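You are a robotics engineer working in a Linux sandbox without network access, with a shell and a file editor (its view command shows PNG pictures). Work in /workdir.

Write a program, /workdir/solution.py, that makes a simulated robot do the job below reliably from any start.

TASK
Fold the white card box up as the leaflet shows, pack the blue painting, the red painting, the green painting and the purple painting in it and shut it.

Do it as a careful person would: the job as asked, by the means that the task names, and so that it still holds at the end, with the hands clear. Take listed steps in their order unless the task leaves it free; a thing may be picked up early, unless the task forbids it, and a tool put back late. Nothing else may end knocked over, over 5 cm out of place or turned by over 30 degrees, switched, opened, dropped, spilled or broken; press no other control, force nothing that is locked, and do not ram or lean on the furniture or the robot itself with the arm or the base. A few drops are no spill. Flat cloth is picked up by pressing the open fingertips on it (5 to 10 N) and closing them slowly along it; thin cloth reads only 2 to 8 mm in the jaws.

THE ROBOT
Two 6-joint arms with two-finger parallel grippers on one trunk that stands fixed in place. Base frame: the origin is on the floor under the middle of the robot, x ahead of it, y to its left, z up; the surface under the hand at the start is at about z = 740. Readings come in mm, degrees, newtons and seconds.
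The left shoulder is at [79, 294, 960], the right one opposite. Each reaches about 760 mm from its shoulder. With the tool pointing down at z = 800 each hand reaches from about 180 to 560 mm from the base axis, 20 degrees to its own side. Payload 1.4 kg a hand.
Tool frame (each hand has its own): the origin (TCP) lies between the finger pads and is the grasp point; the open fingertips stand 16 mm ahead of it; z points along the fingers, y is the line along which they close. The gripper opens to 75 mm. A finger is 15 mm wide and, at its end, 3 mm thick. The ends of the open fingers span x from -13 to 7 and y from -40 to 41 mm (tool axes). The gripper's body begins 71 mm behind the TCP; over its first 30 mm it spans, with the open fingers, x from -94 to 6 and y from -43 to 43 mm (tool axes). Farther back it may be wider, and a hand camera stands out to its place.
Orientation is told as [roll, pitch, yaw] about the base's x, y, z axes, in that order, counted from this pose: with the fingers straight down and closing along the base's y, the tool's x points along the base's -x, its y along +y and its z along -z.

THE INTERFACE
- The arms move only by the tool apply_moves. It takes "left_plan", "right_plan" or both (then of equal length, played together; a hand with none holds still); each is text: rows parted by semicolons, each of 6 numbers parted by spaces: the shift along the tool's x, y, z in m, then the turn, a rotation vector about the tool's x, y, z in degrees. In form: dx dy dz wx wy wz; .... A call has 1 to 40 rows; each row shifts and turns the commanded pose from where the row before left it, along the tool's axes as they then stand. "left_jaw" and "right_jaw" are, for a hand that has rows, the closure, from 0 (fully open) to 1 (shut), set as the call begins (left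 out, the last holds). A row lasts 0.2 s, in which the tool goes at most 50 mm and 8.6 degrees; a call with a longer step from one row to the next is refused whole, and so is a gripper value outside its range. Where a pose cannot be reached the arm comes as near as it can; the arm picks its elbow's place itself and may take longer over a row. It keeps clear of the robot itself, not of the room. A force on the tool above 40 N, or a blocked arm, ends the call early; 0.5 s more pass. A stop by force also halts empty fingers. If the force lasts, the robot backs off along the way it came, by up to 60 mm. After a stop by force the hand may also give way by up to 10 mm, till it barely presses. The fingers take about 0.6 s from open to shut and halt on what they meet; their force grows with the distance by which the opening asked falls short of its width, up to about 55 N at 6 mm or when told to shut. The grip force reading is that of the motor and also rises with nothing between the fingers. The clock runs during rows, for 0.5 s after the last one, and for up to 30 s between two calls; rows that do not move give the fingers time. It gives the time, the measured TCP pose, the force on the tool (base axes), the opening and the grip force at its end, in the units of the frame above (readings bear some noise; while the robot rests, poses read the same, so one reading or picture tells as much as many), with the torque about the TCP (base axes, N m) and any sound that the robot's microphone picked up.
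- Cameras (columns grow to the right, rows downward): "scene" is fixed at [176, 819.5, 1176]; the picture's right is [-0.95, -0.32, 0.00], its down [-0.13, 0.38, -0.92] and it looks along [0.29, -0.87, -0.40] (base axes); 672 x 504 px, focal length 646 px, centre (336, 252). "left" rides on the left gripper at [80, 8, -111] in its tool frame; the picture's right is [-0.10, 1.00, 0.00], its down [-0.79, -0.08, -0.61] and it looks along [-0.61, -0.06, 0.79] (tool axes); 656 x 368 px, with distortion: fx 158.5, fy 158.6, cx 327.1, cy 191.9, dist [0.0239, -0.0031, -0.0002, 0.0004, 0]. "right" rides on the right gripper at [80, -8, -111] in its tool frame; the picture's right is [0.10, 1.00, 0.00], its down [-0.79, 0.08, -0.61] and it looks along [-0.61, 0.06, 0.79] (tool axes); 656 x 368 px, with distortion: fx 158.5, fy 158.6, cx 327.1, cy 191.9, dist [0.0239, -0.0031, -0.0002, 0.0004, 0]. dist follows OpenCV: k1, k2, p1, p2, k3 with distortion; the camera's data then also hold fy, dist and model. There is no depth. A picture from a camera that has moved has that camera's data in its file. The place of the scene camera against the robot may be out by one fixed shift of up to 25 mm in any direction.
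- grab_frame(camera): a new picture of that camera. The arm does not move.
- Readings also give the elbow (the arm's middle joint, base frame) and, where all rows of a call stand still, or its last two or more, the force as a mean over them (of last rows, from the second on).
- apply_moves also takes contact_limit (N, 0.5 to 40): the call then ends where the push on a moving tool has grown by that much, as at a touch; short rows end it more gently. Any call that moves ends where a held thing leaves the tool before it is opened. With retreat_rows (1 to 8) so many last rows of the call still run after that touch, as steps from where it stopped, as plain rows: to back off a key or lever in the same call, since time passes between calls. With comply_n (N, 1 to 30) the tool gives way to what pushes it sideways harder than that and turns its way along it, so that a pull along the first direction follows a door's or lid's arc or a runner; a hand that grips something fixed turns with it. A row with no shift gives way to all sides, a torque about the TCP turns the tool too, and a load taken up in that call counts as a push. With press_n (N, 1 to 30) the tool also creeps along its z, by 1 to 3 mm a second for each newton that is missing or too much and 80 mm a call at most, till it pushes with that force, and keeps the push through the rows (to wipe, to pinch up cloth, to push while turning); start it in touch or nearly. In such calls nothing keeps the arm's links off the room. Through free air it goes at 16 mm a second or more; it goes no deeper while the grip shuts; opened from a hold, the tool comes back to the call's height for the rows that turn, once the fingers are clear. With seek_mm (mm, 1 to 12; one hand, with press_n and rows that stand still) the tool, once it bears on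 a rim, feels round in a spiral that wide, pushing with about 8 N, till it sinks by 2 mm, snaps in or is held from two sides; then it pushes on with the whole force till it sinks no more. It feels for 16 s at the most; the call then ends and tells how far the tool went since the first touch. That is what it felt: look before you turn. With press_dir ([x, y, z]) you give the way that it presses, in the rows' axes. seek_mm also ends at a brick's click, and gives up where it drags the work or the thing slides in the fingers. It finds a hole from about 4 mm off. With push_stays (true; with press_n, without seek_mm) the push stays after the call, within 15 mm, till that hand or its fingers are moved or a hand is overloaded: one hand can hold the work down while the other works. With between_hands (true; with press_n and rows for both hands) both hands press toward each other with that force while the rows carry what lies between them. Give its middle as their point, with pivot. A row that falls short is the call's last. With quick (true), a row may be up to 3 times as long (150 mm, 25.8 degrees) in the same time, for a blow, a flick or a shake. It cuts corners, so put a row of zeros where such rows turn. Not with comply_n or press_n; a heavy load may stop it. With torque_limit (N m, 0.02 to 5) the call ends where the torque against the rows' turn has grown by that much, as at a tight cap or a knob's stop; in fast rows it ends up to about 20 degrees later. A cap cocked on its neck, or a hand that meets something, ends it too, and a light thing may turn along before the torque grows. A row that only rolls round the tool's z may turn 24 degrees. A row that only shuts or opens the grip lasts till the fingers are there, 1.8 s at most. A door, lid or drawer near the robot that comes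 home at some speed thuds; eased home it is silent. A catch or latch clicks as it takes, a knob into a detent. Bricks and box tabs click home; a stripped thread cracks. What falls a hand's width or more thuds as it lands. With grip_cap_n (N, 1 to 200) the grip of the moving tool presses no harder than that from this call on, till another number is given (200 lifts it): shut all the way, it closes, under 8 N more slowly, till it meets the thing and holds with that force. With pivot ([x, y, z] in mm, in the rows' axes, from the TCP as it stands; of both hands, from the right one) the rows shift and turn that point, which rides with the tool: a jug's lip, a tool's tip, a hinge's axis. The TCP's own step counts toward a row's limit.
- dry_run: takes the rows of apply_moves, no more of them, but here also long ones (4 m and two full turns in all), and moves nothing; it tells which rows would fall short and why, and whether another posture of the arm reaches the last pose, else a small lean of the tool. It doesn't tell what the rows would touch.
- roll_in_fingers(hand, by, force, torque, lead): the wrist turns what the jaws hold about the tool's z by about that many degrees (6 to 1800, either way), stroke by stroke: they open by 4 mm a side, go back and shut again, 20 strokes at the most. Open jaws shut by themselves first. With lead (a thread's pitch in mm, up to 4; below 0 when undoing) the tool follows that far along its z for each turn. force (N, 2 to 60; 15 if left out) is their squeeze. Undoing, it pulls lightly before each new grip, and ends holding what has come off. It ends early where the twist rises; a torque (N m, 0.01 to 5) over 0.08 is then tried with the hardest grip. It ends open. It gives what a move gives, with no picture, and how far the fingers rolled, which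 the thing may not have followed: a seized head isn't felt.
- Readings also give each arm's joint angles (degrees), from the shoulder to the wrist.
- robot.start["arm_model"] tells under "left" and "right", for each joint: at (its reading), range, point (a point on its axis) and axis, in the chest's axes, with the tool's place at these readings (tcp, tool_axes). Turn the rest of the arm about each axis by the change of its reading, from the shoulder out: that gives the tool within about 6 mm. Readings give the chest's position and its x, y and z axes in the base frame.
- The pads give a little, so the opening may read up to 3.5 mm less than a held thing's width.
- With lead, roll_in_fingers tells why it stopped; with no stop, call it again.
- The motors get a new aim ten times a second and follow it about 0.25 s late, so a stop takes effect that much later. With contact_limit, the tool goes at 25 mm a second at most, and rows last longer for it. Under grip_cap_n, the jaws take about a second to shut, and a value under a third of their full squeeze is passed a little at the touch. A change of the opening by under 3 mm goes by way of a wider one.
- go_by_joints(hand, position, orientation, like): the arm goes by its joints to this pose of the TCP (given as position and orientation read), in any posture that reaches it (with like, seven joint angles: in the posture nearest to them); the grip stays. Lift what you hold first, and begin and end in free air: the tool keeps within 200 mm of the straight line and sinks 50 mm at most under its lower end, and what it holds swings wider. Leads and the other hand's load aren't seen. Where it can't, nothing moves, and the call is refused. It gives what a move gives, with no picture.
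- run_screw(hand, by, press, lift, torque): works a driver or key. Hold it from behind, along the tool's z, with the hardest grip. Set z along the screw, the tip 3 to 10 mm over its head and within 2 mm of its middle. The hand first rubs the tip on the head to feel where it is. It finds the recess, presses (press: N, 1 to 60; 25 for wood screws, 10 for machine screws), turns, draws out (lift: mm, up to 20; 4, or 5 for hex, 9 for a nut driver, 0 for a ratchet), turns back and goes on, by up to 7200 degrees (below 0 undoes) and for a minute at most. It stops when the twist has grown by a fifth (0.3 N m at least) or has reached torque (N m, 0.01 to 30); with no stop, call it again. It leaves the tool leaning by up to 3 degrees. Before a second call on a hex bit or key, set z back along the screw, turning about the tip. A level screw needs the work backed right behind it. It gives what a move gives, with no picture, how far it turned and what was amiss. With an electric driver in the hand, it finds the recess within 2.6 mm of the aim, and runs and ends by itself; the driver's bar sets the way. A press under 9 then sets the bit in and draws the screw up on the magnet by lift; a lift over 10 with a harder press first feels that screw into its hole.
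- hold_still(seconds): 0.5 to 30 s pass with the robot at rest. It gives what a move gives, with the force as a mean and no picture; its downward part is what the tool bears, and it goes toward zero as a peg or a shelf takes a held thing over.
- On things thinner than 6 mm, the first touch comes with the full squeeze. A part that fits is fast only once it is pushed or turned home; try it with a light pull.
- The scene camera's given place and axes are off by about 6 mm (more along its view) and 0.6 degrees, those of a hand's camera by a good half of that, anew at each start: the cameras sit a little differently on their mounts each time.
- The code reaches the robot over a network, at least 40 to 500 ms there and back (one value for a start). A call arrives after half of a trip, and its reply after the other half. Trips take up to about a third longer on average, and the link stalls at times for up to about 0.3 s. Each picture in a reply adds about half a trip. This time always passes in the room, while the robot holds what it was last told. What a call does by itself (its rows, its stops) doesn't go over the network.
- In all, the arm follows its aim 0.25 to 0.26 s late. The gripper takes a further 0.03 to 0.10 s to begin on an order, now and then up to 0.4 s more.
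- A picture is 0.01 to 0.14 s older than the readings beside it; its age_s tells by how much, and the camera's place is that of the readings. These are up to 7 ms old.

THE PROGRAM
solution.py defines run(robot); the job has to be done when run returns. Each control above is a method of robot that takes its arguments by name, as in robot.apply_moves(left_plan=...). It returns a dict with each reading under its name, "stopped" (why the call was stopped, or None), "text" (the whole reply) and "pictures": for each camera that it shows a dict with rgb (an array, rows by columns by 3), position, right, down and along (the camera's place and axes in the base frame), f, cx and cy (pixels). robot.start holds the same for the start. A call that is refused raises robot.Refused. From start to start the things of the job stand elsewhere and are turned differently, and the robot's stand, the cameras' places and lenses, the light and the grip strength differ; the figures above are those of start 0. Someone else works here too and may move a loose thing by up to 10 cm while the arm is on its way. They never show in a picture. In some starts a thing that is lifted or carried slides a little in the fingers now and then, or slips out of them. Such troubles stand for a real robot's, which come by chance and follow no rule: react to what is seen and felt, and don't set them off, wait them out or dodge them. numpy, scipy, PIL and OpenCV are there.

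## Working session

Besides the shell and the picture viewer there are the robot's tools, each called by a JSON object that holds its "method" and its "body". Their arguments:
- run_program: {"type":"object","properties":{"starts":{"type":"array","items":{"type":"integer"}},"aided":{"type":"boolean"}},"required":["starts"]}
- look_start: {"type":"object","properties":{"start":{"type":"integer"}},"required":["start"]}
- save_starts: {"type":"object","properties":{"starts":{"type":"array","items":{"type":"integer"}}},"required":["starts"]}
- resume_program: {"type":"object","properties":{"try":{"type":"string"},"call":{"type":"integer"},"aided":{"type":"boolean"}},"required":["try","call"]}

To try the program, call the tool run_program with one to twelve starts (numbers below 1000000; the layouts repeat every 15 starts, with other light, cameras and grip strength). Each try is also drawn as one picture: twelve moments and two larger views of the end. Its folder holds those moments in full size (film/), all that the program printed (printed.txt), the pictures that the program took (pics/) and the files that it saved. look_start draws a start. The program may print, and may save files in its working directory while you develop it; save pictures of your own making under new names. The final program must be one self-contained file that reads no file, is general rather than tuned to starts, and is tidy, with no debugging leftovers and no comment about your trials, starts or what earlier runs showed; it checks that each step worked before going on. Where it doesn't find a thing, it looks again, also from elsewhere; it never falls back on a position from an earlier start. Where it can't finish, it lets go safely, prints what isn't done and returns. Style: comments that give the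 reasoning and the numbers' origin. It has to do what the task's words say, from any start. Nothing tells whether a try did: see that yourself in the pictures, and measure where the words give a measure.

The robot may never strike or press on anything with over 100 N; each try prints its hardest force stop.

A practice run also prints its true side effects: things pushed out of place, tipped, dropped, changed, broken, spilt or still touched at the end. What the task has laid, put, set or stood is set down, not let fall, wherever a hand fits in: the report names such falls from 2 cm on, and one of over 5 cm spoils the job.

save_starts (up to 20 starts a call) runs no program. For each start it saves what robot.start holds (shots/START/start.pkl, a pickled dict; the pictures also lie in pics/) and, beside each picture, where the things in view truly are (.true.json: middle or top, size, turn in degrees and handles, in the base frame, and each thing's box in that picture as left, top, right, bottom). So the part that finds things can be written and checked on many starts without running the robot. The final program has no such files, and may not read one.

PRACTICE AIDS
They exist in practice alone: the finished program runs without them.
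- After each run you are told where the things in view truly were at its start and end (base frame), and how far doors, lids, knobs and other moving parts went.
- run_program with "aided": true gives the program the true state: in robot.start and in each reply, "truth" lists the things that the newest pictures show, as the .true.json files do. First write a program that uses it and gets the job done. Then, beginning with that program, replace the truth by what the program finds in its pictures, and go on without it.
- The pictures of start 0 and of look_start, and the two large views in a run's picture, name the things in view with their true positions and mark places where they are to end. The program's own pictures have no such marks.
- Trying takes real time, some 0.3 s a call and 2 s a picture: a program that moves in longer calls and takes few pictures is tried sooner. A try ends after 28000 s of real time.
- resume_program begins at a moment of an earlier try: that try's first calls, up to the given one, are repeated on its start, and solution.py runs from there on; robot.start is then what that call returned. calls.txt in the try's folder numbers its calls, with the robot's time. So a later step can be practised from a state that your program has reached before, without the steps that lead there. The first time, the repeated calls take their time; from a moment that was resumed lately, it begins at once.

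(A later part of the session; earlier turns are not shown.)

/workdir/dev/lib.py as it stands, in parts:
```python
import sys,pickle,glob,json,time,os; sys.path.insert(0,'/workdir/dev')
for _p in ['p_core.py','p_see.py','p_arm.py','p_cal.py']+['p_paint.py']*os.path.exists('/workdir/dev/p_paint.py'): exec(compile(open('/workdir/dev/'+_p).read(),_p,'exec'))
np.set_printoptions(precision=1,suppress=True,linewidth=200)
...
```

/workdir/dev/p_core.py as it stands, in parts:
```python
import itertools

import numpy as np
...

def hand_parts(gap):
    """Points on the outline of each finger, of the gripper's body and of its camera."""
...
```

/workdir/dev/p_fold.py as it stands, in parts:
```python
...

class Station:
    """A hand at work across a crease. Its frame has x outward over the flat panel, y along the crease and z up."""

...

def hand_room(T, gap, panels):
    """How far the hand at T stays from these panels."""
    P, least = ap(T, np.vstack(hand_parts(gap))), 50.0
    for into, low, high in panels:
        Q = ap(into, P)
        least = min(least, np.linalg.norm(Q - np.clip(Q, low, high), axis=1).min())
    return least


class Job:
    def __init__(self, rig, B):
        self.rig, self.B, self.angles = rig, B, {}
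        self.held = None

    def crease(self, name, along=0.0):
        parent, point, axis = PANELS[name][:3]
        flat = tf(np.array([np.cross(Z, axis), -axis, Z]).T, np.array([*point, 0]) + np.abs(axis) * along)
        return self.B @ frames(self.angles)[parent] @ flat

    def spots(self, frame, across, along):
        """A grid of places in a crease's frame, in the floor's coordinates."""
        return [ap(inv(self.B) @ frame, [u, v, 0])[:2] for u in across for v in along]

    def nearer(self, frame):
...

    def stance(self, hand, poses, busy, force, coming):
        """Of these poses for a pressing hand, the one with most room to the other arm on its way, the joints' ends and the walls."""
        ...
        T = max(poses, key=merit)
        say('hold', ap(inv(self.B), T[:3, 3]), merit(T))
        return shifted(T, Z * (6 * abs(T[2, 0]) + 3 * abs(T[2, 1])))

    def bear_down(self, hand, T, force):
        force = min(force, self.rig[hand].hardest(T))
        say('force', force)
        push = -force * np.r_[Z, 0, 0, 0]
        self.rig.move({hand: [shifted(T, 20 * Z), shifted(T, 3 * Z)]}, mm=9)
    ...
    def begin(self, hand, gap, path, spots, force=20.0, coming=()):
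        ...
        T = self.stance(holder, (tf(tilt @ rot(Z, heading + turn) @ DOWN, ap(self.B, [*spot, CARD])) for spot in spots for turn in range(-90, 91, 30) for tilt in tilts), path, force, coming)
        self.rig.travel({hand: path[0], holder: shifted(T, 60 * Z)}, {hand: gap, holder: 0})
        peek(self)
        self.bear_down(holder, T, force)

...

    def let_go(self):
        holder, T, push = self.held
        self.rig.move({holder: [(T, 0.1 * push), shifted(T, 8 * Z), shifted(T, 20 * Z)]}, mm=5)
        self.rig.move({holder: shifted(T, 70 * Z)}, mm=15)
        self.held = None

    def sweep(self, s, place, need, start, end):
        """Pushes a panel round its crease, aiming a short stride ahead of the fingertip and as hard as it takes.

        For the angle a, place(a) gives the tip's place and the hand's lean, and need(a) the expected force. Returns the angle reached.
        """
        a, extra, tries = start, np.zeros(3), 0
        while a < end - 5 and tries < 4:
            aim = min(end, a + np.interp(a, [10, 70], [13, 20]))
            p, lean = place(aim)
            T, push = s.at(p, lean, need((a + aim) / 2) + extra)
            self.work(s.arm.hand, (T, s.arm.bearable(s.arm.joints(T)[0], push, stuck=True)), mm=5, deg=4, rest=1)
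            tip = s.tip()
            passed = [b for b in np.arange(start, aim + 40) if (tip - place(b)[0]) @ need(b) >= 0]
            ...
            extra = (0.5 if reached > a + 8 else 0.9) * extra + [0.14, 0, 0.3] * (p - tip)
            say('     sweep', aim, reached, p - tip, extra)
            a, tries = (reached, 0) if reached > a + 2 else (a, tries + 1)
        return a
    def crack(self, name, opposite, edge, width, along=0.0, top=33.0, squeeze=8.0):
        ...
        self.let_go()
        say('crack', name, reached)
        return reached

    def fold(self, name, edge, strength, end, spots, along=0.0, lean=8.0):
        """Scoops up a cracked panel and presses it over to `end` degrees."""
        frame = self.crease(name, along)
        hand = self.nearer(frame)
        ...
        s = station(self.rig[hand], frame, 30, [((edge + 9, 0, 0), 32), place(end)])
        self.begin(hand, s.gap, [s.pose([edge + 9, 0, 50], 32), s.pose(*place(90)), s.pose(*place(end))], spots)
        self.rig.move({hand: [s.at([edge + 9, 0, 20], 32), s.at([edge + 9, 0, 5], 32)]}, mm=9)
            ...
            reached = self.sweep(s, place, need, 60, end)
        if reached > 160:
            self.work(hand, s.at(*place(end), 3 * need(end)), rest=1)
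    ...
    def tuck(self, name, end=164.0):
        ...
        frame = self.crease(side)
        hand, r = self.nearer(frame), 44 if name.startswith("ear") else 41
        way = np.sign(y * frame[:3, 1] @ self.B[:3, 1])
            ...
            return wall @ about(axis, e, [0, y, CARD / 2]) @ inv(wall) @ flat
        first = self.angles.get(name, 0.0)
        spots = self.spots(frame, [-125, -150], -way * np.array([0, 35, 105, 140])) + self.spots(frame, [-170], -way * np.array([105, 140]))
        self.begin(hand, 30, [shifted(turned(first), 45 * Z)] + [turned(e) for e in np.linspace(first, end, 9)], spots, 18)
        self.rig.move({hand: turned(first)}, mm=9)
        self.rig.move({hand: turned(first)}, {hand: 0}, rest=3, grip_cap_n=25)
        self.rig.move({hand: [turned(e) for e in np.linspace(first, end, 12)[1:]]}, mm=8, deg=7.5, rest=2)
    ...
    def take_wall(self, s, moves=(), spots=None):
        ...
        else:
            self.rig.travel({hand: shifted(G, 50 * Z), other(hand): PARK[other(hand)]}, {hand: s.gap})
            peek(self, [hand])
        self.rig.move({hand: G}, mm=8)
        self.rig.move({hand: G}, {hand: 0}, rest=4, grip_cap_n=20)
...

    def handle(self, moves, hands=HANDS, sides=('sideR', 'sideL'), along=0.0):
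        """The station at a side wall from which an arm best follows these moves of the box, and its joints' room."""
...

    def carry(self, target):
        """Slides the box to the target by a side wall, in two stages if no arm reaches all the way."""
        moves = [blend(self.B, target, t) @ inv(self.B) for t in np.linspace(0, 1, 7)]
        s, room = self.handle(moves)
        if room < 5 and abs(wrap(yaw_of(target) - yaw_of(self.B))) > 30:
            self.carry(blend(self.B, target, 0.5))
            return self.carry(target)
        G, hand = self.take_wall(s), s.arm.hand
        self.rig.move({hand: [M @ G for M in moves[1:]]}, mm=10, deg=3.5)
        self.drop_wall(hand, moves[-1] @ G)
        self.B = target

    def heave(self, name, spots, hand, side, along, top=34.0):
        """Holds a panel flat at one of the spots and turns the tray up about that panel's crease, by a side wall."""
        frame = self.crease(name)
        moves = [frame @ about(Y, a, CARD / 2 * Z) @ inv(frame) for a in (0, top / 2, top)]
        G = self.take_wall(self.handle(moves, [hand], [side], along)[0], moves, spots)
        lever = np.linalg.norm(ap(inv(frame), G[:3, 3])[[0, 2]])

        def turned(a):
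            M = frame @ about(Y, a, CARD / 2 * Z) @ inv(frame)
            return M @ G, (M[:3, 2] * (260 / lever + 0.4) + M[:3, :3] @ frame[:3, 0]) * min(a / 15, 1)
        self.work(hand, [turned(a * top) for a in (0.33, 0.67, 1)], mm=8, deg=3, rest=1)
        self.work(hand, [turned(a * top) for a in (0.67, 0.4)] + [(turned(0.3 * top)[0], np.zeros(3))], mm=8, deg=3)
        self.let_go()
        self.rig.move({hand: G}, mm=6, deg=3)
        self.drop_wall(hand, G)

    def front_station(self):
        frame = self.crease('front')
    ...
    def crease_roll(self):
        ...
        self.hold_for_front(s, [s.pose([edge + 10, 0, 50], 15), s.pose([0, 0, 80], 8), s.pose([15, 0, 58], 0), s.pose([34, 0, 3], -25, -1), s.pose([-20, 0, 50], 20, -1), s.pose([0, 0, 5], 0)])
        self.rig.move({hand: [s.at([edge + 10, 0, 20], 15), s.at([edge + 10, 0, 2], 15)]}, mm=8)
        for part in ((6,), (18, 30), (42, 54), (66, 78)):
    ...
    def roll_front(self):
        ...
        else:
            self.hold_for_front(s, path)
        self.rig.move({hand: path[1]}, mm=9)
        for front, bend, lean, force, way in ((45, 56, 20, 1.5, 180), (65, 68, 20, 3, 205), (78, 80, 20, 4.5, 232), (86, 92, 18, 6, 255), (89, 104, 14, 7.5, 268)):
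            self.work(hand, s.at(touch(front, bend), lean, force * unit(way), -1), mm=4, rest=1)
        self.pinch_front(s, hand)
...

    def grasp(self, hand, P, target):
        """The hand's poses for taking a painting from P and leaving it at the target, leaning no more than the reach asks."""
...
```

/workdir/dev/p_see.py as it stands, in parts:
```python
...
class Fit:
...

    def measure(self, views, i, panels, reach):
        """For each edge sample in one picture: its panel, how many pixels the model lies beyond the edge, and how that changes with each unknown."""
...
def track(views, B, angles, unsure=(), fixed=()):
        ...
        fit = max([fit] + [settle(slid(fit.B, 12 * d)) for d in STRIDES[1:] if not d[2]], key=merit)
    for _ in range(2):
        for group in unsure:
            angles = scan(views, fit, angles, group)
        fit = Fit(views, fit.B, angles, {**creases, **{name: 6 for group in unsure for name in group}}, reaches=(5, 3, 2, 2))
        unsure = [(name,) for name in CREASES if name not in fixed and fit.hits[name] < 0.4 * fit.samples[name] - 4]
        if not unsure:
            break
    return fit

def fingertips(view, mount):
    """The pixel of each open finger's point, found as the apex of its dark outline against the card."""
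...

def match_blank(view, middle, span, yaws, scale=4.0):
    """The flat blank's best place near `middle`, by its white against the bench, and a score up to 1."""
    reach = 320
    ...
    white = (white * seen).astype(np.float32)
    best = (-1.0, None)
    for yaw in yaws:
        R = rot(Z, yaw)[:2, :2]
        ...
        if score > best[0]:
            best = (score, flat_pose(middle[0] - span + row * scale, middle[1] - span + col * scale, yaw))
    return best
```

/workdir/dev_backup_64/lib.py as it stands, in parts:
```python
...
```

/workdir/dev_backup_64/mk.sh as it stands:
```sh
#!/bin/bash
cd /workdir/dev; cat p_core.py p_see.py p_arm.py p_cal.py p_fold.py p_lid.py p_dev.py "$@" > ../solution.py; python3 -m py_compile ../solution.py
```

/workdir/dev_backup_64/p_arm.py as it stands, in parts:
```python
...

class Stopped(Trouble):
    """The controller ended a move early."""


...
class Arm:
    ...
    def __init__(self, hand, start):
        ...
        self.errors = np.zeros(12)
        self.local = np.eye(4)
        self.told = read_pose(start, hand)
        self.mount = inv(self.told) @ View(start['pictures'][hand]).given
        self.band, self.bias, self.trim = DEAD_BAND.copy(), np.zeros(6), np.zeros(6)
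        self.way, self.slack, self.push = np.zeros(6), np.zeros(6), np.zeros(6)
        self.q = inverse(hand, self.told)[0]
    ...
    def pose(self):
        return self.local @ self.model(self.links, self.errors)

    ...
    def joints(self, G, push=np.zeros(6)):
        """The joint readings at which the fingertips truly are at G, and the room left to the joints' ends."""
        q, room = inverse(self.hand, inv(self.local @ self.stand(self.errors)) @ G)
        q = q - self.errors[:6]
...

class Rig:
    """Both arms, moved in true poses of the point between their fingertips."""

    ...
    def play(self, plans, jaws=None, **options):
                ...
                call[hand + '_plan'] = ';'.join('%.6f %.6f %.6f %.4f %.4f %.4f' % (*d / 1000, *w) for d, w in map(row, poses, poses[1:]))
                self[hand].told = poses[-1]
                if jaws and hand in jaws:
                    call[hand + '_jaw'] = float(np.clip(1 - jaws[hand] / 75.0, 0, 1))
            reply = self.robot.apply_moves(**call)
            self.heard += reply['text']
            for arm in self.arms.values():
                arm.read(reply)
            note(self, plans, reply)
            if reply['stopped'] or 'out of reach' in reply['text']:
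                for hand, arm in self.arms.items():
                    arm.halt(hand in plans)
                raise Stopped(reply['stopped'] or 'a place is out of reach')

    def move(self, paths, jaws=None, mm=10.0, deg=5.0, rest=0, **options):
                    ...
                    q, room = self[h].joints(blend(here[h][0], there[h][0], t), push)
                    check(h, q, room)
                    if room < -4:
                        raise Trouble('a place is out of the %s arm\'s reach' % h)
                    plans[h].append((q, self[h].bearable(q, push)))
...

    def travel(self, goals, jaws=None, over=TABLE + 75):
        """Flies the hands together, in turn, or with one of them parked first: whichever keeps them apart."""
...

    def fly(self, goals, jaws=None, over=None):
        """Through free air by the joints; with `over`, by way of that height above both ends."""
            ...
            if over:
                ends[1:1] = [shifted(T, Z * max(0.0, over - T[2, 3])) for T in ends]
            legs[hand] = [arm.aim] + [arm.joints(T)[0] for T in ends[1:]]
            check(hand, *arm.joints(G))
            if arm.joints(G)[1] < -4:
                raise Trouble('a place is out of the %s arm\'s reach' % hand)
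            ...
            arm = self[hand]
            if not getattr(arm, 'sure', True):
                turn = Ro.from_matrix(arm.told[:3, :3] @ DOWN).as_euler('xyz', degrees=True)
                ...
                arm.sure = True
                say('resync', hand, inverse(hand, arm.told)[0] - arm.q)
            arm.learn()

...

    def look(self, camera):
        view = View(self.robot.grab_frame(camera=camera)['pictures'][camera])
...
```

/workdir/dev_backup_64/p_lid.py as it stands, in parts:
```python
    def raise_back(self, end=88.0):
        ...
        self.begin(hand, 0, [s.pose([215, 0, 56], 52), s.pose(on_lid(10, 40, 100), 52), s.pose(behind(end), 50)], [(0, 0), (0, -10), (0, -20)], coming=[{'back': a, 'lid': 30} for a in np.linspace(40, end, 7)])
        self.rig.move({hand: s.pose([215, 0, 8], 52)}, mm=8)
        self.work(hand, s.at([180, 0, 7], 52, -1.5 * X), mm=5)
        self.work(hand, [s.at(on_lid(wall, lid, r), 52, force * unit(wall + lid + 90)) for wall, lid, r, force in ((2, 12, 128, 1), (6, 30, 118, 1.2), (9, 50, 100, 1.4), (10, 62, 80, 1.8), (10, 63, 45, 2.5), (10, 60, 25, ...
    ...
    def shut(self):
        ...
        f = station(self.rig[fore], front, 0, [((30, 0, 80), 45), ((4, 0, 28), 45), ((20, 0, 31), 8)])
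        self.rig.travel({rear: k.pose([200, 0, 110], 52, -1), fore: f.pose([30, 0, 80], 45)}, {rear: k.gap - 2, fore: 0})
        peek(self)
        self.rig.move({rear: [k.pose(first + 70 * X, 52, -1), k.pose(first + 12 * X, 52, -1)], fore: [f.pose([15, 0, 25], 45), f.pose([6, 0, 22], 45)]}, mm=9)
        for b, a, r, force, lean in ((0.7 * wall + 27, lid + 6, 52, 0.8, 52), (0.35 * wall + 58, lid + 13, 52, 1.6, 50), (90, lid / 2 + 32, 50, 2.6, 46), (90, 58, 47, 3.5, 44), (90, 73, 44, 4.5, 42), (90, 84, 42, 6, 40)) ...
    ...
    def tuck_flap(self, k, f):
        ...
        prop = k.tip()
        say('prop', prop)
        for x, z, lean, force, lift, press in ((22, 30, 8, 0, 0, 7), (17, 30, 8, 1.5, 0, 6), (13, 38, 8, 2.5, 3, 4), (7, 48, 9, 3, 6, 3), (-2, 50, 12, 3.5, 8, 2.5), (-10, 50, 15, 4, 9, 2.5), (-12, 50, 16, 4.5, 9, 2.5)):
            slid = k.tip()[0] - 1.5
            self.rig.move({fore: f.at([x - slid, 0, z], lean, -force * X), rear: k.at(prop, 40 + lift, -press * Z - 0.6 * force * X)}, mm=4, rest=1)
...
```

View /tmp/a.png

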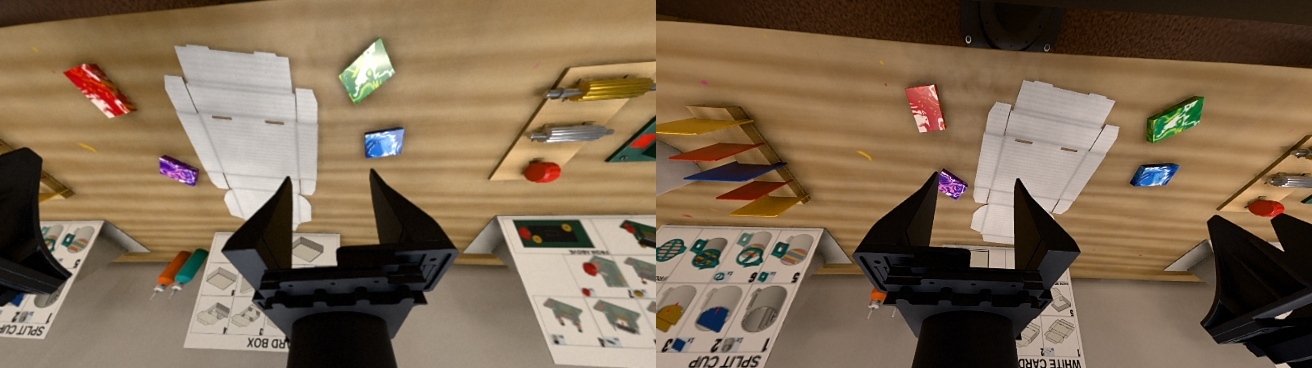

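```bash
cd /workdir/dev; python3 - <<'E'
s=open('p_see.py').read()
old=s[s.index("    for _ in range(2):\n        for group in unsure:"):s.index("def fingertips(")]
new='''    for group in unsure:
        angles = scan(views, fit, angles, group)
    return Fit(views, fit.B, angles, {**creases, **{name: 6 for group in unsure for name in group}}, reaches=(5, 3, 2, 2))


'''
s=s.replace(old,new)
open('p_see.py','w').write(s)

s=open('p_arm.py').read()
s=s.replace('''        self.local = np.eye(4)
        self.told = read_pose(start, hand)
        self.mount = inv(self.told) @ View(start['pictures'][hand]).given
''','''        self.told = read_pose(start, hand)
        view = View(start['pictures'][hand])
        self.mount, self.tint = inv(self.told) @ view.pose, view.tint
''').replace("self.local @ self.model","self.model").replace("inv(self.local @ self.stand(self.errors))","inv(self.stand(self.errors))")
s=s.replace('''class Stopped(Trouble):
    """The controller ended a move early."""
''','''class Moved(Exception):
    """A thing is not where it was when the step was planned."""
''')
s=s.replace('''                self[hand].told = poses[-1]
                if jaws''','''                if jaws''')
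s=s.replace('''            reply = self.robot.apply_moves(**call)
            self.heard += reply['text']
            for arm in self.arms.values():
                arm.read(reply)
            note(self, plans, reply)
''','''            reply = self.robot.apply_moves(**call)
            self.heard += reply['text']
            for hand, arm in self.arms.items():
                arm.told = steps[first:first + 40][-1].get(hand, arm.told)
                arm.read(reply)
''').replace("raise Stopped(","raise Trouble(")
s=s.replace("                    check(h, q, room)\n","").replace("            check(hand, *arm.joints(G))\n","")
old=s[s.index("    def travel("):s.index("    def fly(")]
new='''    def crossing(self, at, goals, over, count):
        """The joint angles at which the hands cross from `at` to the goals, no lower than `over`."""
        ends = [{h: self[h].joints(lifted(T, over))[0] for h, T in poses.items()} for poses in (at, {**at, **goals})]
        return [{h: ends[0][h] * (1 - t) + ends[1][h] * t for h in at} for t in np.linspace(0, 1, count)]

    def travel(self, goals, jaws=None, panels=()):
        """Flies the hands over the standing panels: together, in turn, or with one parked first, whichever keeps them apart."""
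        def gap(stages):
            at, least = {h: self[h].goal for h in HANDS}, np.inf
            for stage in stages:
                least = min(least, *(apart(q) + 25 * abs(k / 6 - 1) ** 3 for k, q in enumerate(self.crossing(at, stage, HEIGHTS[0], 13))))
                at.update(stage)
            return least

        def clears(stage, over):
            way = self.crossing({h: self[h].goal for h in stage}, stage, over, 11)
            return all(hand_room(self[h].model(q[h], self[h].errors), 75, panels) > 18 for q in way for h in stage)
        final = {**{h: self[h].goal for h in HANDS}, **goals}
        ways = [[goals]] + [[{h: goals[h]} for h in order if h in goals] for order in (HANDS, HANDS[::-1])]
        ways += [[{a: PARK[a]}, {b: final[b]}, {a: final[a]}] for a, b in (HANDS, HANDS[::-1])]
        for stage in max(ways, key=lambda stages: min(gap(stages), 30) - len(stages)):
            over = next((over for over in HEIGHTS if clears(stage, over)), HEIGHTS[-1])
            self.fly(stage, {h: w for h, w in (jaws or {}).items() if h in stage}, over)

'''
s=s.replace(old,new)
s=s.replace("ends[1:1] = [shifted(T, Z * max(0.0, over - T[2, 3])) for T in ends]","ends[1:1] = [lifted(T, over) for T in ends]")
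s=s.replace("if not getattr(arm, 'sure', True):","if not arm.sure:").replace("                say('resync', hand, inverse(hand, arm.told)[0] - arm.q)\n","")
old=s[s.index("    def look(self, camera):"):]
new='''    def look(self, hand):
        picture, arm = self.robot.grab_frame(camera=hand)['pictures'][hand], self[hand]
        return View(picture, arm.tint, arm.pose @ arm.mount, [(each.pose, each.width) for each in self.arms.values()])

    def reachable(self, hand, G, beside=None):
        """G, drawn toward the arm and leant outward until the joints have room, and so has the other arm if it is at `beside`."""
        arm, out = self[hand], (G[:3, 3] - arm_base(hand)) * [1, 1, 0]
        out /= np.linalg.norm(out)
        for k in range(30):
            T = shifted(about(np.cross(out, Z), min(2.0 * k, 40), G[:3, 3]) @ G, -3.0 * k * out)
            q, room = arm.joints(T)
            if room >= 5 and (beside is None or apart({hand: q, other(hand): self[other(hand)].joints(beside)[0]}) > 20):
                return T
        return G
'''
s=s.replace(old,new)
s=s.replace('''class Rig:
''','''def hand_room(T, gap, panels):
    """How far the hand at T stays from these panels."""
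    P, least = ap(T, np.vstack(hand_parts(gap))), 50.0
    for into, low, high in panels:
        Q = ap(into, P)
        least = min(least, np.linalg.norm(Q - np.clip(Q, low, high), axis=1).min())
    return least


def lifted(T, height):
    return shifted(T, Z * max(0.0, height - T[2, 3]))


def other(hand):
    return HANDS[1 - HANDS.index(hand)]


HEIGHTS = TABLE + np.array([75, 110, 150, 190, 220])
PARK = {hand: tool([290, -380 * SIGN[hand], 920], 30 * SIGN[hand]) for hand in HANDS}


class Rig:
''')
open('p_arm.py','w').write(s)

s=open('p_core.py').read()
s=s.replace("import itertools\n","import functools\nimport itertools\n").replace("def hand_parts(gap):","@functools.lru_cache(maxsize=16)\ndef hand_parts(gap):")
open('p_core.py','w').write(s)
E
cat > p_cal.py <<'E'


# ---------------------------------------------------------------- calibration

SURVEY = [(-20, 0, 140, 0, 0, 0), (10, -70, 70, -70, 0, 0), (-40, -90, 60, -20, -5, 25), (-50, 0, 60, 0, -15, 0),
          (-10, 90, 60, 30, 0, -25), (10, 40, 70, 75, 5, 0), (50, 0, 80, 0, 22, 0)]


def sight_blank(view, B):
    """The camera's pose in the frame of the flat blank, which lies near B, and how many edge samples bear it out (none: not seen)."""
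    fit = Fit([view], B, {}, {}, box=(0, 0), camera=(3, 10), reaches=(16, 12, 8, 5, 3, 2, 2))
    return inv(B) @ fit.cameras[0], fit.found * (fit.share > 0.7 and fit.found > 50)


def find_blank(view):
    """As sight_blank, for a blank that may lie anywhere on the bench."""
    B = match_blank(view, (450, 0), 260, np.arange(0, 360, 6), 8.0)
    return sight_blank(view, match_blank(view, B[:2, 3], 16, yaw_of(B) + np.arange(-6, 6.1, 1.5), 4.0))


def level_pose(camera, C):
    """The pose on the bench of a frame in which the camera stands at C."""
    R = rot(Z, yaw_of(camera @ inv(C)))
    return tf(R, [*(camera[:3, 3] - R @ C[:3, 3])[:2], TABLE])


def solve_arms(rig, B, sightings):
    """Sets both arms' errors from the cameras' poses as seen against the blank; returns the blank's place and each sighting's miss."""
    spread = np.tile([1.0, 1.0, 1.0, 3, 3, 3, 0.4, 0.4, 0.4, 8, 8, 4], 2)

    def misses(x):
        out = [x[:24] / spread, x[24:] / 100]
        for hand, links, C in sightings:
            k = 12 * HANDS.index(hand)
            T, S = rig[hand].model(links, x[k:k + 12]), slid(B, x[24:]) @ C @ inv(rig[hand].mount)
            out += [(T[:3, 3] - S[:3, 3]) / 0.6, rotvec(T[:3, :3] @ S[:3, :3].T) / 0.15]
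        return np.concatenate(out)
    x = least_squares(misses, np.r_[rig['left'].errors, rig['right'].errors, 0, 0, 0], max_nfev=6).x
    fit = least_squares(misses, x, loss='soft_l1', f_scale=2.0, max_nfev=6)
    rig['left'].errors, rig['right'].errors = fit.x[:12], fit.x[12:24]
    return slid(B, fit.x[24:]), np.abs(fit.fun[27:]).reshape(-1, 6).max(1)


def place_camera(arm, view, marks):
    """Shifts the camera on its hand to where the rays through the fingertips' pixels meet the fingertips."""
    across = [np.eye(3) - np.outer(r, r) / (r @ r) for r in view.rays(np.median(marks, 0)) @ arm.mount[:3, :3].T]
    arm.mount[:3, 3] = np.linalg.solve(sum(across), sum(A @ mark for A, mark in zip(across, TIP_MARKS)))


def survey(rig, B):
    """Each hand looks at the flat blank from several postures, and the first one once more at the end; returns the blank's place.

    The arms are measured against the blank, so Moved is raised if it has not stayed where it was.
    """
    sightings = []
    for hand, postures in (('left', SURVEY), ('right', SURVEY), ('left', SURVEY[:1])):
        arm, s, marks, middle = rig[hand], SIGN[hand], [], ap(B, [0, 10, 0])
        R = rot(Z, np.degrees(np.arctan2(*(middle - arm_base(hand))[1::-1])))
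        rig.fly({other(hand): PARK[other(hand)]}, {other(hand): 75})
        for ahead, aside, height, turn, pitch, roll in postures:
            G = tf(R, middle) @ tool([ahead, s * aside, height], s * turn, pitch, s * roll)
            rig.fly({hand: rig.reachable(hand, G, PARK[other(hand)])}, {hand: 75})
            view, taken = rig.look(hand), sum(h == hand for h, _, _ in sightings)
            marks.append(fingertips(view, arm.mount))
            C, support = sight_blank(view, B) if taken else (None, 0)
            if not support:
                C, support = find_blank(view)
            if support:
                place = level_pose(view.pose, C)
                if np.linalg.norm(place[:3, 3] - B[:3, 3]) > (18 if taken > 2 else 50):
                    raise Moved(place)
                sightings.append((hand, arm.links, C))
                B, misses = solve_arms(rig, B, sightings)
        if len(postures) > 1:
            marks = [mark for mark in marks if mark is not None]
            if len(marks) < 2 or sum(h == hand for h, _, _ in sightings) < 5:
                raise Trouble('the %s camera does not see the blank well' % hand)
            place_camera(arm, view, marks)
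    if np.sort(misses)[-2] > 6 or misses[-1] > 6:
        raise Moved(B)
    return B
E
python3 - <<'E'
s=open('/workdir/dev/p_see.py').read()
s=s.replace('''def match_blank(view, middle, span, yaws, scale=4.0):
    """The flat blank's best place near `middle`, by its white against the bench, and a score up to 1."""''','''def match_blank(view, middle, span, yaws, scale):
    """The flat blank's best place near `middle`, by its white against the bench."""''')
s=s.replace("    best = (-1.0, None)\n","    best = (-np.inf, None)\n").replace("row * scale, middle[1] - span + col * scale, yaw))\n    return best","row * scale, middle[1] - span + col * scale, yaw))\n    return best[1]")
open('/workdir/dev/p_see.py','w').write(s)
E
cat > t_dbg.py <<'E'
from lib import *
for st in range(0,30):
    S=pickle.load(open('/workdir/shots/%d/start.pkl'%st,'rb'))
    b=[t for f in glob.glob('/workdir/shots/%d/pics/*.true.json'%st) for t in json.load(open(f))['things'] if t['name']=='white card box'][0]
    o=[]
    for cam,p in S['pictures'].items():
        v=View(p); t=time.time(); C,n=find_blank(v); B=level_pose(v.pose,C); t=time.time()-t
        o.append('%s %3d e%3.0f y%4.0f'%(cam[0],n,np.linalg.norm(B[:2,3]-b['centre'][:2]),wrap(yaw_of(B)-b['yaw'])))
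    print(st,' | '.join(o),'%.1fs'%t)
for h in HANDS: print(inverse(h,PARK[h]),trunk_room(h,inverse(h,PARK[h])[0]))
E
python3 t_dbg.py
```

```text
0 s 317 e 13 y  -1 | r 263 e  4 y   4 | l 231 e  6 y   3 0.2s
1 s 311 e 11 y  -1 | r   0 e 92 y 174 | l 252 e 19 y   3 0.2s
2 s 300 e  7 y   0 | r 290 e  3 y   0 | l 252 e  6 y   1 0.2s
3 s 305 e 10 y   1 | r 248 e  9 y  -1 | l 252 e 13 y   3 0.2s
4 s 317 e 19 y   0 | r   0 e 34 y  -3 | l 246 e 16 y  -1 0.2s
5 s 307 e 11 y  -1 | r 245 e 11 y  -3 | l 250 e  5 y  -1 0.2s
6 s 316 e 10 y  -0 | r 262 e  4 y  -2 | l 260 e  9 y  -4 0.2s
7 s 279 e 11 y   0 | r 235 e 13 y   3 | l 212 e 10 y  -2 0.2s
8 s 296 e 13 y   1 | r 230 e 31 y   6 | l 255 e 11 y   2 0.2s
9 s 304 e 22 y   0 | r 245 e  2 y   1 | l 235 e  7 y  -2 0.2s
10 s 279 e 10 y  -0 | r 266 e  6 y  -2 | l 258 e  5 y   1 0.2s
11 s 308 e  8 y  -0 | r 265 e 19 y  -1 | l 284 e  6 y   0 0.2s
12 s 282 e 12 y   0 | r 236 e 11 y   1 | l 225 e  6 y   2 0.2s
13 s 299 e  9 y   0 | r 275 e  4 y   1 | l 268 e  7 y   3 0.2s
14 s 302 e  9 y   0 | r 278 e  3 y   2 | l 278 e  1 y  -3 0.2s
15 s 308 e  5 y   0 | r 281 e 10 y   4 | l 227 e  4 y   2 0.2s
16 s 309 e 15 y  -1 | r 242 e 11 y   2 | l 240 e 15 y   3 0.2s
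17 s 286 e 10 y   0 | r 281 e  4 y  -0 | l 272 e  1 y   1 0.2s
18 s 317 e  4 y   0 | r 256 e 14 y  -2 | l 269 e 16 y   3 0.2s
19 s 304 e 18 y   1 | r   0 e 34 y  -2 | l 256 e 10 y  -1 0.2s
20 s 292 e  4 y  -1 | r 240 e 11 y  -4 | l 250 e  4 y  -0 0.2s
21 s 295 e 17 y  -1 | r 215 e 11 y  -2 | l   0 e 53 y   1 0.2s
22 s 255 e 13 y  -0 | r 247 e 14 y   3 | l 226 e  5 y  -2 0.2s
23 s   0 e 54 y  -2 | r 259 e 25 y   5 | l 259 e  8 y   2 0.3s
24 s 312 e 13 y  -1 | r 260 e  3 y   1 | l 237 e  5 y  -2 0.2s
25 s 301 e 16 y  -0 | r 261 e  5 y  -2 | l 236 e  4 y   1 0.2s
26 s 315 e 17 y   1 | r 266 e  4 y  -1 | l 272 e  9 y   1 0.2s
27 s 284 e 13 y  -0 | r 246 e 11 y   1 | l 268 e 13 y   2 0.2s
28 s 313 e 10 y  -1 | r 268 e  7 y   1 | l 259 e 11 y   3 0.2s
29 s 316 e  9 y  -1 | r 273 e 10 y   2 | l 271 e  3 y  -2 0.2s
(array([-12.2,   1.5, 113.3,  65.2,  90. , -42.2]), np.float64(22.75739485991629)) 154.88967389260876
(array([-12.2,   1.5, 113.3,  65.2,  90. , -42.2]), np.float64(22.75739485991629)) 154.88967389260876
```

```bash
cd /workdir/dev; sed -i 's/raise Moved(place)/raise Moved/; s/raise Moved(B)/raise Moved/' p_cal.py
python3 - <<'E'
s=open('p_fold.py').read()
s=s.replace(s[s.index("def other(hand):"):s.index("class Station:")],"")
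s=s.replace(s[s.index("def hand_room("):s.index("    def crease(self, name")],'''SIDES, WINGS, EARS, HEELS = ((name + 'R', name + 'L') for name in ('side', 'wing', 'ear', 'heel'))
LOOKOUTS = [{hand: tool([x, -y * SIGN[hand], TABLE + 150], turn * SIGN[hand], pitch) for hand in HANDS}
            for x, y, turn, pitch in ((350, 270, 0, 0), (540, 250, 0, 15), (430, 110, 20, 5), (480, 370, -15, 10), (300, 200, 0, -15))]
OVERVIEWS = [(-10, 90, 35), (60, 110, 80), (-70, 130, 10)]


def gone(A, B, reach):
    """How far a thing of this reach has gone from one pose to the other, at its worst end."""
    return np.linalg.norm(A[:2, 3] - B[:2, 3]) + reach * np.radians(abs(wrap(yaw_of(A) - yaw_of(B))))


class Bench:
    """What is known of the box and the paintings, and the looks that keep it true."""

    def __init__(self, robot):
        self.rig = Rig(robot)
        self.B, self.angles, self.unsure, self.hidden = None, dict.fromkeys(CREASES, 0.0), [], ()
        self.paintings, self.held = {}, None

    def calibrate(self):
        for lookout in (None, *LOOKOUTS):
            if lookout:
                self.rig.travel(lookout)
            view, C, support = max(((view, *find_blank(view)) for view in map(self.rig.look, HANDS)), key=lambda sighting: sighting[2])
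            if support:
                self.B = survey(self.rig, level_pose(view.pose, C))
                return
        raise Trouble('the flat box is not to be seen')

    def travel(self, goals, jaws=None):
        self.rig.travel(goals, jaws, self.standing())

    def expect(self, **angles):
        """Notes where the work in hand should leave these creases; the next look tells where it has."""
        self.angles.update(angles)
        self.unsure.append(tuple(angles))

    def look(self):
        """Finds the box and its unsure creases, from where the hands are or else from above. Tells whether the hands have stayed."""
        found = False
        for k, overview in enumerate((None, *OVERVIEWS)):
            if overview:
                self.look_down(*overview)
            fit = track([self.rig.look(hand) for hand in HANDS], self.B, self.angles, self.unsure, self.hidden)
            if fit.found > 50 and fit.share > 0.6 and fit.doubt < 2.5:
                known = {name: fit.angles[name] for name in CREASES if fit.shows(name)}
                self.B, self.angles, found = fit.B, {**self.angles, **known}, True
                self.unsure = [group for group in self.unsure if not set(group) <= set(known)]
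                if not self.unsure:
                    break
        self.unsure = []
        if not found:
            raise Trouble('the box is not to be seen')
        return k == 0

    def look_down(self, ahead, aside, turn):
        if self.held:
            self.let_go()
        F = placed(self.B, self.angles)
        rims = {name: ap(T, rim) for name, T, rim in zip(NAMES, F, RIMS)}
        middle = np.mean([rims[name].mean(0) for name in ['floor'] + [group[0] for group in self.unsure]], 0)
        height = max(TABLE + 115, max(rim[:, 2].max() for rim in rims.values()) + 30)
        goals = {}
        for hand in HANDS:
            G = tool([middle[0] + ahead, middle[1] - aside * SIGN[hand], height], turn * SIGN[hand], 5)
            goals[hand] = self.rig.reachable(hand, G, goals.get(other(hand)))
        self.travel(goals, dict.fromkeys(HANDS, 75))

    def approach(self, goals, jaws):
        """Flies to poses that were planned for the box, and makes sure from there that it is still where it was."""
        planned = self.B
        self.travel(goals, jaws)
        stayed = self.look()
        if gone(planned, self.B, 150) > 4.5:
            raise Moved
        if not stayed:
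            self.travel(goals, jaws)

    def seek(self, colour):
        """Looks for a painting from where the hands are and then from each lookout, noting any other one that is missing."""
        for lookout in (None, *LOOKOUTS):
            if colour in self.paintings:
                break
            if lookout:
                self.travel(lookout, dict.fromkeys(HANDS, 75))
            views = [self.rig.look(hand) for hand in HANDS]
            for name in set(HUES) - set(self.paintings):
                quality, P = max((find_painting(view, name) for view in views), key=lambda sighting: sighting[0])
                if quality > 0.5:
                    self.paintings[name] = P
        if colour not in self.paintings:
            raise Trouble('the %s painting is not to be seen' % colour)
        return self.paintings[colour]

''')
s=s.replace('''    def stance(self''','''    def let_go(self):
        holder, T, push = self.held
        self.held = None
        self.rig.move({holder: [(T, 0.1 * push), shifted(T, 8 * Z), shifted(T, 20 * Z)]}, mm=5)
        self.rig.move({holder: shifted(T, 70 * Z)}, mm=15)

    def back_off(self):
        """Takes the load off the hands, opens what they may grip and draws them out along their fingers."""
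        self.held = None
        poses = {hand: self.rig[hand].pose for hand in HANDS}
        self.rig.move(poses, {hand: min(75, self.rig[hand].width + 14) for hand in HANDS}, rest=1, grip_cap_n=200)
        self.rig.move({hand: self.rig.reachable(hand, T @ tf(None, -Z * np.clip(TABLE + 120 - T[2, 3], 0, 70))) for hand, T in poses.items()})


class Folder(Bench):
    """The ways in which the two hands work the card."""

    def stance(self''',1)
s=s.replace(s[s.rindex("    def let_go(self):"):s.index("    def sweep(")],"")
s=s.replace("        say('hold', ap(inv(self.B), T[:3, 3]), merit(T))\n","").replace("        say('force', force)\n","").replace("            say('     sweep', aim, reached, p - tip, extra)\n","")
s=s.replace('''        self.rig.travel({hand: path[0], holder: shifted(T, 60 * Z)}, {hand: gap, holder: 0})
        peek(self)
''','''        self.approach({hand: path[0], holder: shifted(T, 60 * Z)}, {hand: gap, holder: 0})
''')
s=s.replace('''        say('crack', name, reached)
        return reached
''','''        if reached < 22:
            raise Trouble('the card slipped off the fingertip')
        self.angles[name] = 6.0
''')
# fold
s=s.replace('''def fold(self, name, edge, strength, end, spots, along=0.0, lean=8.0):
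        """Scoops up a cracked panel and presses it over to `end` degrees."""
        frame = self.crease(name, along)''','''def fold(self, name, edge, strength, end, spots, along=0.0, lean=8.0):
        """Scoops up a cracked panel and presses it over to `end` degrees."""
        frame, first = self.crease(name, along), self.angles[name]''')
old=s[s.index("        self.begin(hand, s.gap, [s.pose([edge + 9, 0, 50], 32), s.pose(*place(90))"):s.index("        if reached > 160:")]
new='''        above = s.pose([edge + 9, 0, 50], 32) if first < 45 else s.pose(place(first)[0] + [14, 0, 40], lean)
        self.begin(hand, s.gap, [above, s.pose(*place(90)), s.pose(*place(end))], spots)
        self.expect(**{name: 0.6 * end - 8})
        if first < 45:
            self.rig.move({hand: [s.at([edge + 9, 0, 20], 32), s.at([edge + 9, 0, 5], 32)]}, mm=9)
            self.rig.move({hand: s.at([edge + 9, 0, 1.5], 32, -1.5 * Z)}, mm=3)
            self.work(hand, s.at([edge - 3, 0, 1.5], 32, -strength * X - Z), mm=3.5, rest=1)
            if self.sweep(s, ramp, lambda a: 1.8 * strength * unit(np.interp(a, [15, 35], [152, 166])), 8, 55) < 40:
                raise Trouble('the fingertip did not get under the card')
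            self.work(hand, [s.at(*ramp(55), need(55)), s.at(*place(60), need(60))], mm=4)
        else:
            self.work(hand, s.at(place(first)[0] + 14 * X, lean), mm=8)
        reached = self.sweep(s, place, need, max(first, 60), end)
'''
s=s.replace(old,new)
s=s.replace('''        first = self.angles.get(name, 0.0)
''','''        first = self.angles[name]
''').replace('''spots, 18)
''','''spots, 18)
        self.expect(**{name: 0.6 * end - 13})
''').replace('name.startswith("ear")','name in EARS')
s=s.replace('''            self.rig.travel({hand: shifted(G, 50 * Z), other(hand): PARK[other(hand)]}, {hand: s.gap})
            peek(self, [hand])
''','''            self.approach({hand: shifted(G, 50 * Z), other(hand): PARK[other(hand)]}, {hand: s.gap})
''').replace("sides=('sideR', 'sideL')","sides=SIDES")
old=s[s.index("    def carry(self"):s.index("    def heave(")]
new='''    def carry(self, target):
        """Slides the box toward the target by a side wall; only half of a wide turn if no arm reaches all the way."""
        moves = [blend(self.B, target, t) @ inv(self.B) for t in np.linspace(0, 1, 7)]
        s, room = self.handle(moves)
        if room < 5 and abs(wrap(yaw_of(target) - yaw_of(self.B))) > 30:
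            return self.carry(blend(self.B, target, 0.5))
        G, hand = self.take_wall(s), s.arm.hand
        self.rig.move({hand: [M @ G for M in moves[1:]]}, mm=10, deg=3.5)
        self.B = target
        self.drop_wall(hand, moves[-1] @ G)

    def drag(self, target):
        """Slides the flat blank to the target under a fingertip of each hand."""
        M, spot, poses = target @ inv(self.B), np.array([-12, 0, CARD]), {}
        for frame in map(self.crease, SIDES):
            hand = self.nearer(frame)
            poses[hand] = station(self.rig[hand], frame, 0, [(spot, 12), (spot + 50 * Z, 12)]).pose(spot, 12)
        self.approach({hand: shifted(T, 55 * Z) for hand, T in poses.items()}, dict.fromkeys(HANDS, 0))
        self.rig.move({hand: [shifted(T, 20 * Z), shifted(T, 4 * Z)] for hand, T in poses.items()}, mm=9)
        self.rig.move({hand: (T, -6 * Z) for hand, T in poses.items()}, mm=3)
        ways = {hand: (M @ T - T)[:3, 3] for hand, T in poses.items()}
        self.rig.move({hand: (M @ T, 2 * ways[hand] / (np.linalg.norm(ways[hand]) + 5) - 6 * Z) for hand, T in poses.items()}, mm=7, rest=1)
        self.B = target
        self.rig.move({hand: [M @ T, shifted(M @ T, 60 * Z)] for hand, T in poses.items()}, mm=10)

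'''
s=s.replace(old,new)
s=s.replace('''        self.rig.move({hand: G}, mm=6, deg=3)
        self.drop_wall(hand, G)
''','''        self.rig.move({hand: G}, mm=6, deg=3)
        self.drop_wall(hand, G)
        self.angles[name] = 0.4 * top - 7
''')
s=s.replace('''        self.rig.move({hand: [s.at([edge + 10, 0, 20], 15)''','''        self.expect(front=14, top=44)
        self.rig.move({hand: [s.at([edge + 10, 0, 20], 15)''')
s=s.replace('''            self.hold_for_front(s, path)
''','''            self.hold_for_front(s, path)
        self.angles.update(top=85, inner=95)
        self.expect(front=89.5)
''')
s=s[:s.index("    def grasp(self")].rstrip()+'\n'
open('p_fold.py','w').write(s)

s=open('p_lid.py').read()
s=s.replace('''        self.rig.move({hand: s.pose([215, 0, 8], 52)}, mm=8)
''','''        self.expect(back=38, lid=17)
        self.rig.move({hand: s.pose([215, 0, 8], 52)}, mm=8)
''').replace('''        self.rig.travel({rear: k.pose([200, 0, 110], 52, -1), fore: f.pose([30, 0, 80], 45)}, {rear: k.gap - 2, fore: 0})
        peek(self)
''','''        self.approach({rear: k.pose([200, 0, 110], 52, -1), fore: f.pose([30, 0, 80], 45)}, {rear: k.gap - 2, fore: 0})
        self.expect(back=89.5, lid=90)
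        self.angles['flap'] = 87
''').replace("        peek(self)\n","").replace("        say('prop', prop)\n","")
s=s.replace("for lift, press in ((5, 7), (1, 10), (-3, 13)):","for lift, press in ((5, 7), (1, 10), (-2, 12)):").replace("k.at(prop, 37, -13 * Z)","k.at(prop, 38, -12 * Z)").replace("k.at(prop, 34, -15 * Z)","k.at(prop, 36, -13 * Z)")
s+='''
    def grasp(self, P, target):
        """The hand and its poses for taking a painting from P and leaving it at the target, leaning no more than the reach asks."""
        def best_way_round(hand, T, pitch, roll):
            ways = [T @ tool([0, 0, 3 + 6 * unit(abs(pitch))[2] + 25 * unit(abs(roll))[2]], flip, pitch, roll) for flip in (0, 180)]
            return [(min(self.rig[hand].room(shifted(G, h * Z)) for h in (0, 50)), G) for G in ways]

        def option(hand, pitch, roll):
            (a, G), (b, end) = (max(best_way_round(hand, T, pitch, roll), key=lambda way: way[0]) for T in (P, target))
            return min(a, b, 6) - 0.08 * abs(pitch) - 0.5 * abs(roll), hand, G, end
        hand = 'left' if P[1, 3] + target[1, 3] > 0 else 'right'
        return max((option(hand, p, r) for p in range(-30, 41, 10) for r in range(-12, 13, 4)), key=lambda o: o[0])[1:]

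    def sight(self, hand, colour, P, within):
        """Looks for a painting near P; it counts as lost unless it is seen."""
        quality, seen = find_painting(self.rig.look(hand), colour, P[2, 3], P[:2, 3], (within, within))
        self.paintings.pop(colour, None)
        if quality < 0.45:
            raise Trouble('the %s painting is not where it was' % colour)
        self.paintings[colour] = seen if abs(wrap(yaw_of(seen) - yaw_of(P))) < 90 else slid(seen, (0, 0, 180))
        return self.paintings[colour]

    def shift_painting(self, colour, target, height):
        """Takes a painting to the target, with its underside at this height above the bench on the way."""
        P = self.seek(colour)
        hand, G, end = self.grasp(P, target)
        arm, aside = self.rig[hand], {other(hand): PARK[other(hand)]}
        self.travel({hand: shifted(G, 50 * Z), **aside}, {hand: 72})
        seen = self.sight(hand, colour, P, 150)
        if gone(P, seen, 40) > 20:
            raise Moved
        G = seen @ inv(P) @ G
        self.rig.move({hand: shifted(G, 20 * Z)}, mm=10)
        self.rig.settle(hand, within=1.5)
        self.rig.move({hand: G}, mm=6)
        del self.paintings[colour]
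        self.rig.move({hand: G}, {hand: 0}, rest=4, grip_cap_n=25)
        above = [shifted(T, Z * (height + TABLE - Q[2, 3])) for T, Q in ((G, P), (end, target))]
        try:
            for go in (lambda: self.rig.move({hand: above[0]}, mm=10), lambda: self.rig.fly({hand: above[1]}), lambda: self.set_down(hand, end)):
                if abs(arm.width - 47) > 5:
                    raise Trouble('the %s painting is not in the fingers' % colour)
                go()
        except Trouble:
            if abs(arm.width - 47) < 5:
                self.rig.fly({hand: above[0]}, over=above[0][2, 3])
                self.set_down(hand, G)
            raise
        self.sight(hand, colour, target, 70)

    def set_down(self, hand, G):
        self.rig.move({hand: [shifted(G, 4 * Z), (G, -2 * Z)]}, mm=6)
        self.rig.move({hand: G}, {hand: 60}, rest=1, grip_cap_n=200)
        self.rig.move({hand: shifted(G, 55 * Z)}, mm=12)
'''
open('p_lid.py','w').write(s)

s=open('p_see.py').read()
s=s.replace('''    def measure(self, views''','''    def shows(self, name):
        """Whether the edges that hang on this crease were found, and tell its angle."""
        hits, samples = (sum(counts[panel] for panel in NAMES if name in lineage(panel)) for counts in (self.hits, self.samples))
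        return hits >= 4 and hits > 0.55 * samples and self.spread[name] < 2.7

    def measure(self, views''')
open('p_see.py','w').write(s)
E
cat > p_job.py <<'E'


# ---------------------------------------------------------------- the job

STACKS = {'blue': (-33, 3), 'red': (33, 3), 'green': (-33, 19), 'purple': (33, 19)}


class Job(Folder):
    """The steps in the leaflet's order. Each takes the next piece of its work in hand, and returns True when none is left."""

    def __init__(self, robot):
        super().__init__(robot)
        self.cracked, self.packed, self.tries = set(), [], collections.Counter()

    def there(self, x, y, yaw, mm=14, deg=6):
        """Whether the box is at this place; if not, it is taken there."""
        target = flat_pose(x, y, yaw)
        if gone(self.B, target, 0) < mm and abs(wrap(yaw_of(self.B) - yaw)) < deg:
            return True
        (self.carry if max(self.angles[name] for name in SIDES) > 60 else self.drag)(target)
        return False

    def short(self, name, good, enough):
        """Whether a crease wants more work. After two goes at it, less will do."""
        return self.angles[name] < (good if self.tries[name] < 2 else enough)

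    def find_box(self):
        if self.B is not None:
            return True
        self.calibrate()

    def make_room(self):
        for colour in STACKS:
            self.seek(colour)
        for colour, P in sorted(self.paintings.items(), key=lambda item: -abs(item[1][1, 3])):
            if np.abs(ap(P, CORNERS)[:, 1]).min() < 300:
                return self.shift_painting(colour, self.free_spot(colour), 22)
        return True

    def free_spot(self, colour):
        """A place at the side of the bench, clear of the blank and with room for the fingers between the other paintings."""
        P = self.paintings[colour]
        others = np.array([Q[:3, 3] for name, Q in self.paintings.items() if name != colour])
        card = np.vstack([ap(T, rim) for T, rim in zip(placed(self.B, self.angles), RIMS)])

        def merit(spot):
            room = min(cdist([spot], others).min() - 105, cdist([spot], card).min() - 75, 0)
            return 10 * room - abs(abs(spot[1]) - 360) - 0.3 * abs(spot[0] - 330) - 0.2 * np.linalg.norm(spot - P[:3, 3])
        return tf(None, max((np.array([x, y * np.sign(P[1, 3]), TABLE]) for x in range(300, 541, 10) for y in (340, 360, 380, 400)), key=merit))

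    def raise_pair(self, names, edge, width, along, strength, end, low):
        """The next move in raising two opposite panels: both are cracked before either is folded, if they can be."""
        for name, opposite in (names, names[::-1]):
            if name not in self.cracked and self.angles[opposite] < 15:
                self.crack(name, opposite, edge, width, along)
                return self.cracked.add(name)
        name = max(low, key=lambda name: name in self.cracked)
        frame = self.crease(name, along)
        if name not in self.cracked:
            self.heave(name, self.spots(frame, [0.6 * edge], [0]), other(self.nearer(frame)), names[1 - names.index(name)], along)
            return self.cracked.add(name)
        self.fold(name, edge, strength, end, self.spots(frame, [-135 if names == WINGS else -140], [0]), along)

    def raise_sides(self):
        low = [name for name in SIDES if self.short(name, 76, 68)]
        if not low:
            return True
        if self.cracked or self.there(430, 0, 90 * np.sign(yaw_of(self.B)), 90, 36):
            self.raise_pair(SIDES, 43.1, 183, 0, 4.0, 148, low)

    def turn_ears(self):
        for ear, heel, place in (('earR', 'heelR', (450, 50, -122)), ('earL', 'heelL', (450, -50, -58))):
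            for name, end, good, enough in ((ear, 164, 78, 70), (heel, 175, 87, 83)):
                if self.short(name, good, enough):
                    return self.there(*place) and self.tuck(name, end)
        return True

    def lock_front(self):
        if self.angles['front'] > 82:
            self.angles.update(front=89.5, top=85, inner=95, earR=89.6, earL=89.6)
            self.hidden = ('top', 'inner', *EARS)
            return True
        if self.angles['top'] > 80:
            self.unsure = [('front', 'top'), ('top', 'inner')]
            self.look()
        if self.angles['top'] < 25 and 'front' not in self.cracked:
            if self.there(420, 80, -65):
                self.heave('front', [(30, -86), (45, -86)], 'left', 'sideL', 20)
                self.cracked.add('front')
        elif self.held or self.there(385, -50, 5):
            self.roll_front() if self.angles['top'] > 25 else self.crease_roll()

    def raise_wings(self):
        low = [name for name in WINGS if self.short(name, 86, 80)]
        if not low:
            return True
        if self.there(310, 0, -90, 20):
            self.raise_pair(WINGS, 35.2, 174, 189, 4.4, 174, low)

    def raise_flap(self):
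        if not self.short('flap', 38, 30):
            return True
        if not self.there(430, -180, 18, 20, 8):
            return
        if 'flap' in self.cracked:
            return self.fold('flap', 35.7, 3.6, 100, [(x, 160) for x in (-30, 0, 30)])
        self.heave('flap', [(x, 254) for x in (-30, 0, 30)], 'right', 'sideL', 20, 42)
        self.cracked.add('flap')

    def crease_back(self):
        if not self.short('back', 28, 20):
            return True
        if self.there(430, -180, 18, 25, 10):
            self.raise_back()

    def pack(self):
        for colour, (x, z) in STACKS.items():
            if colour not in self.packed:
                if self.there(420, 0, -90, 25, 10):
                    target = self.B @ tf(rot(Z, 90), [x, 2, z])
                    self.shift_painting(colour, target, 62)
                    if gone(self.paintings[colour], target, 35) < 20:
                        self.packed.append(colour)
                return
        return True

    def close(self):
        if self.angles['back'] > 83 and self.angles['lid'] > 83:
            return True
        if self.there(400, -40, 0, 18):
            self.shut()

    def finish(self, step, goes):
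        """Repeats a step until it has nothing left to do, looking at the box after each go."""
        for _ in range(goes):
            try:
                if step():
                    return
                if step not in (self.make_room, self.pack):
                    self.look()
            except Moved:
                pass
            except Trouble as trouble:
                print('Trying again, as %s.' % trouble)
                self.recover()
        if not step():
            raise Trouble('it did not work in %d goes' % goes)

    def recover(self):
        self.back_off()
        if self.B is not None:
            self.look()


def run(robot):
    job = Job(robot)
    steps = [('find the box', job.find_box, 4), ('move the paintings aside', job.make_room, 14), ('fold the side walls up', job.raise_sides, 18),
             ('turn the ears in', job.turn_ears, 22), ('roll the front wall over', job.lock_front, 20), ('fold the wings up', job.raise_wings, 18),
             ('fold the flap up', job.raise_flap, 12), ('crease the back wall', job.crease_back, 8), ('pack the paintings', job.pack, 18),
             ('shut the box', job.close, 10)]
    for k, (_, step, goes) in enumerate(steps):
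        try:
            job.finish(step, goes)
        except (Trouble, Moved, robot.Refused) as trouble:
            print('Not done: %s (%s).' % ('; '.join(what for what, _, _ in steps[k:]), trouble))
            break
    else:
        print('The box is folded, packed and shut.')
    job.travel(PARK, dict.fromkeys(HANDS, 75))
E
sed -i 's/^import functools/import collections\nimport functools/' p_core.py
```

```text
(no output)
```

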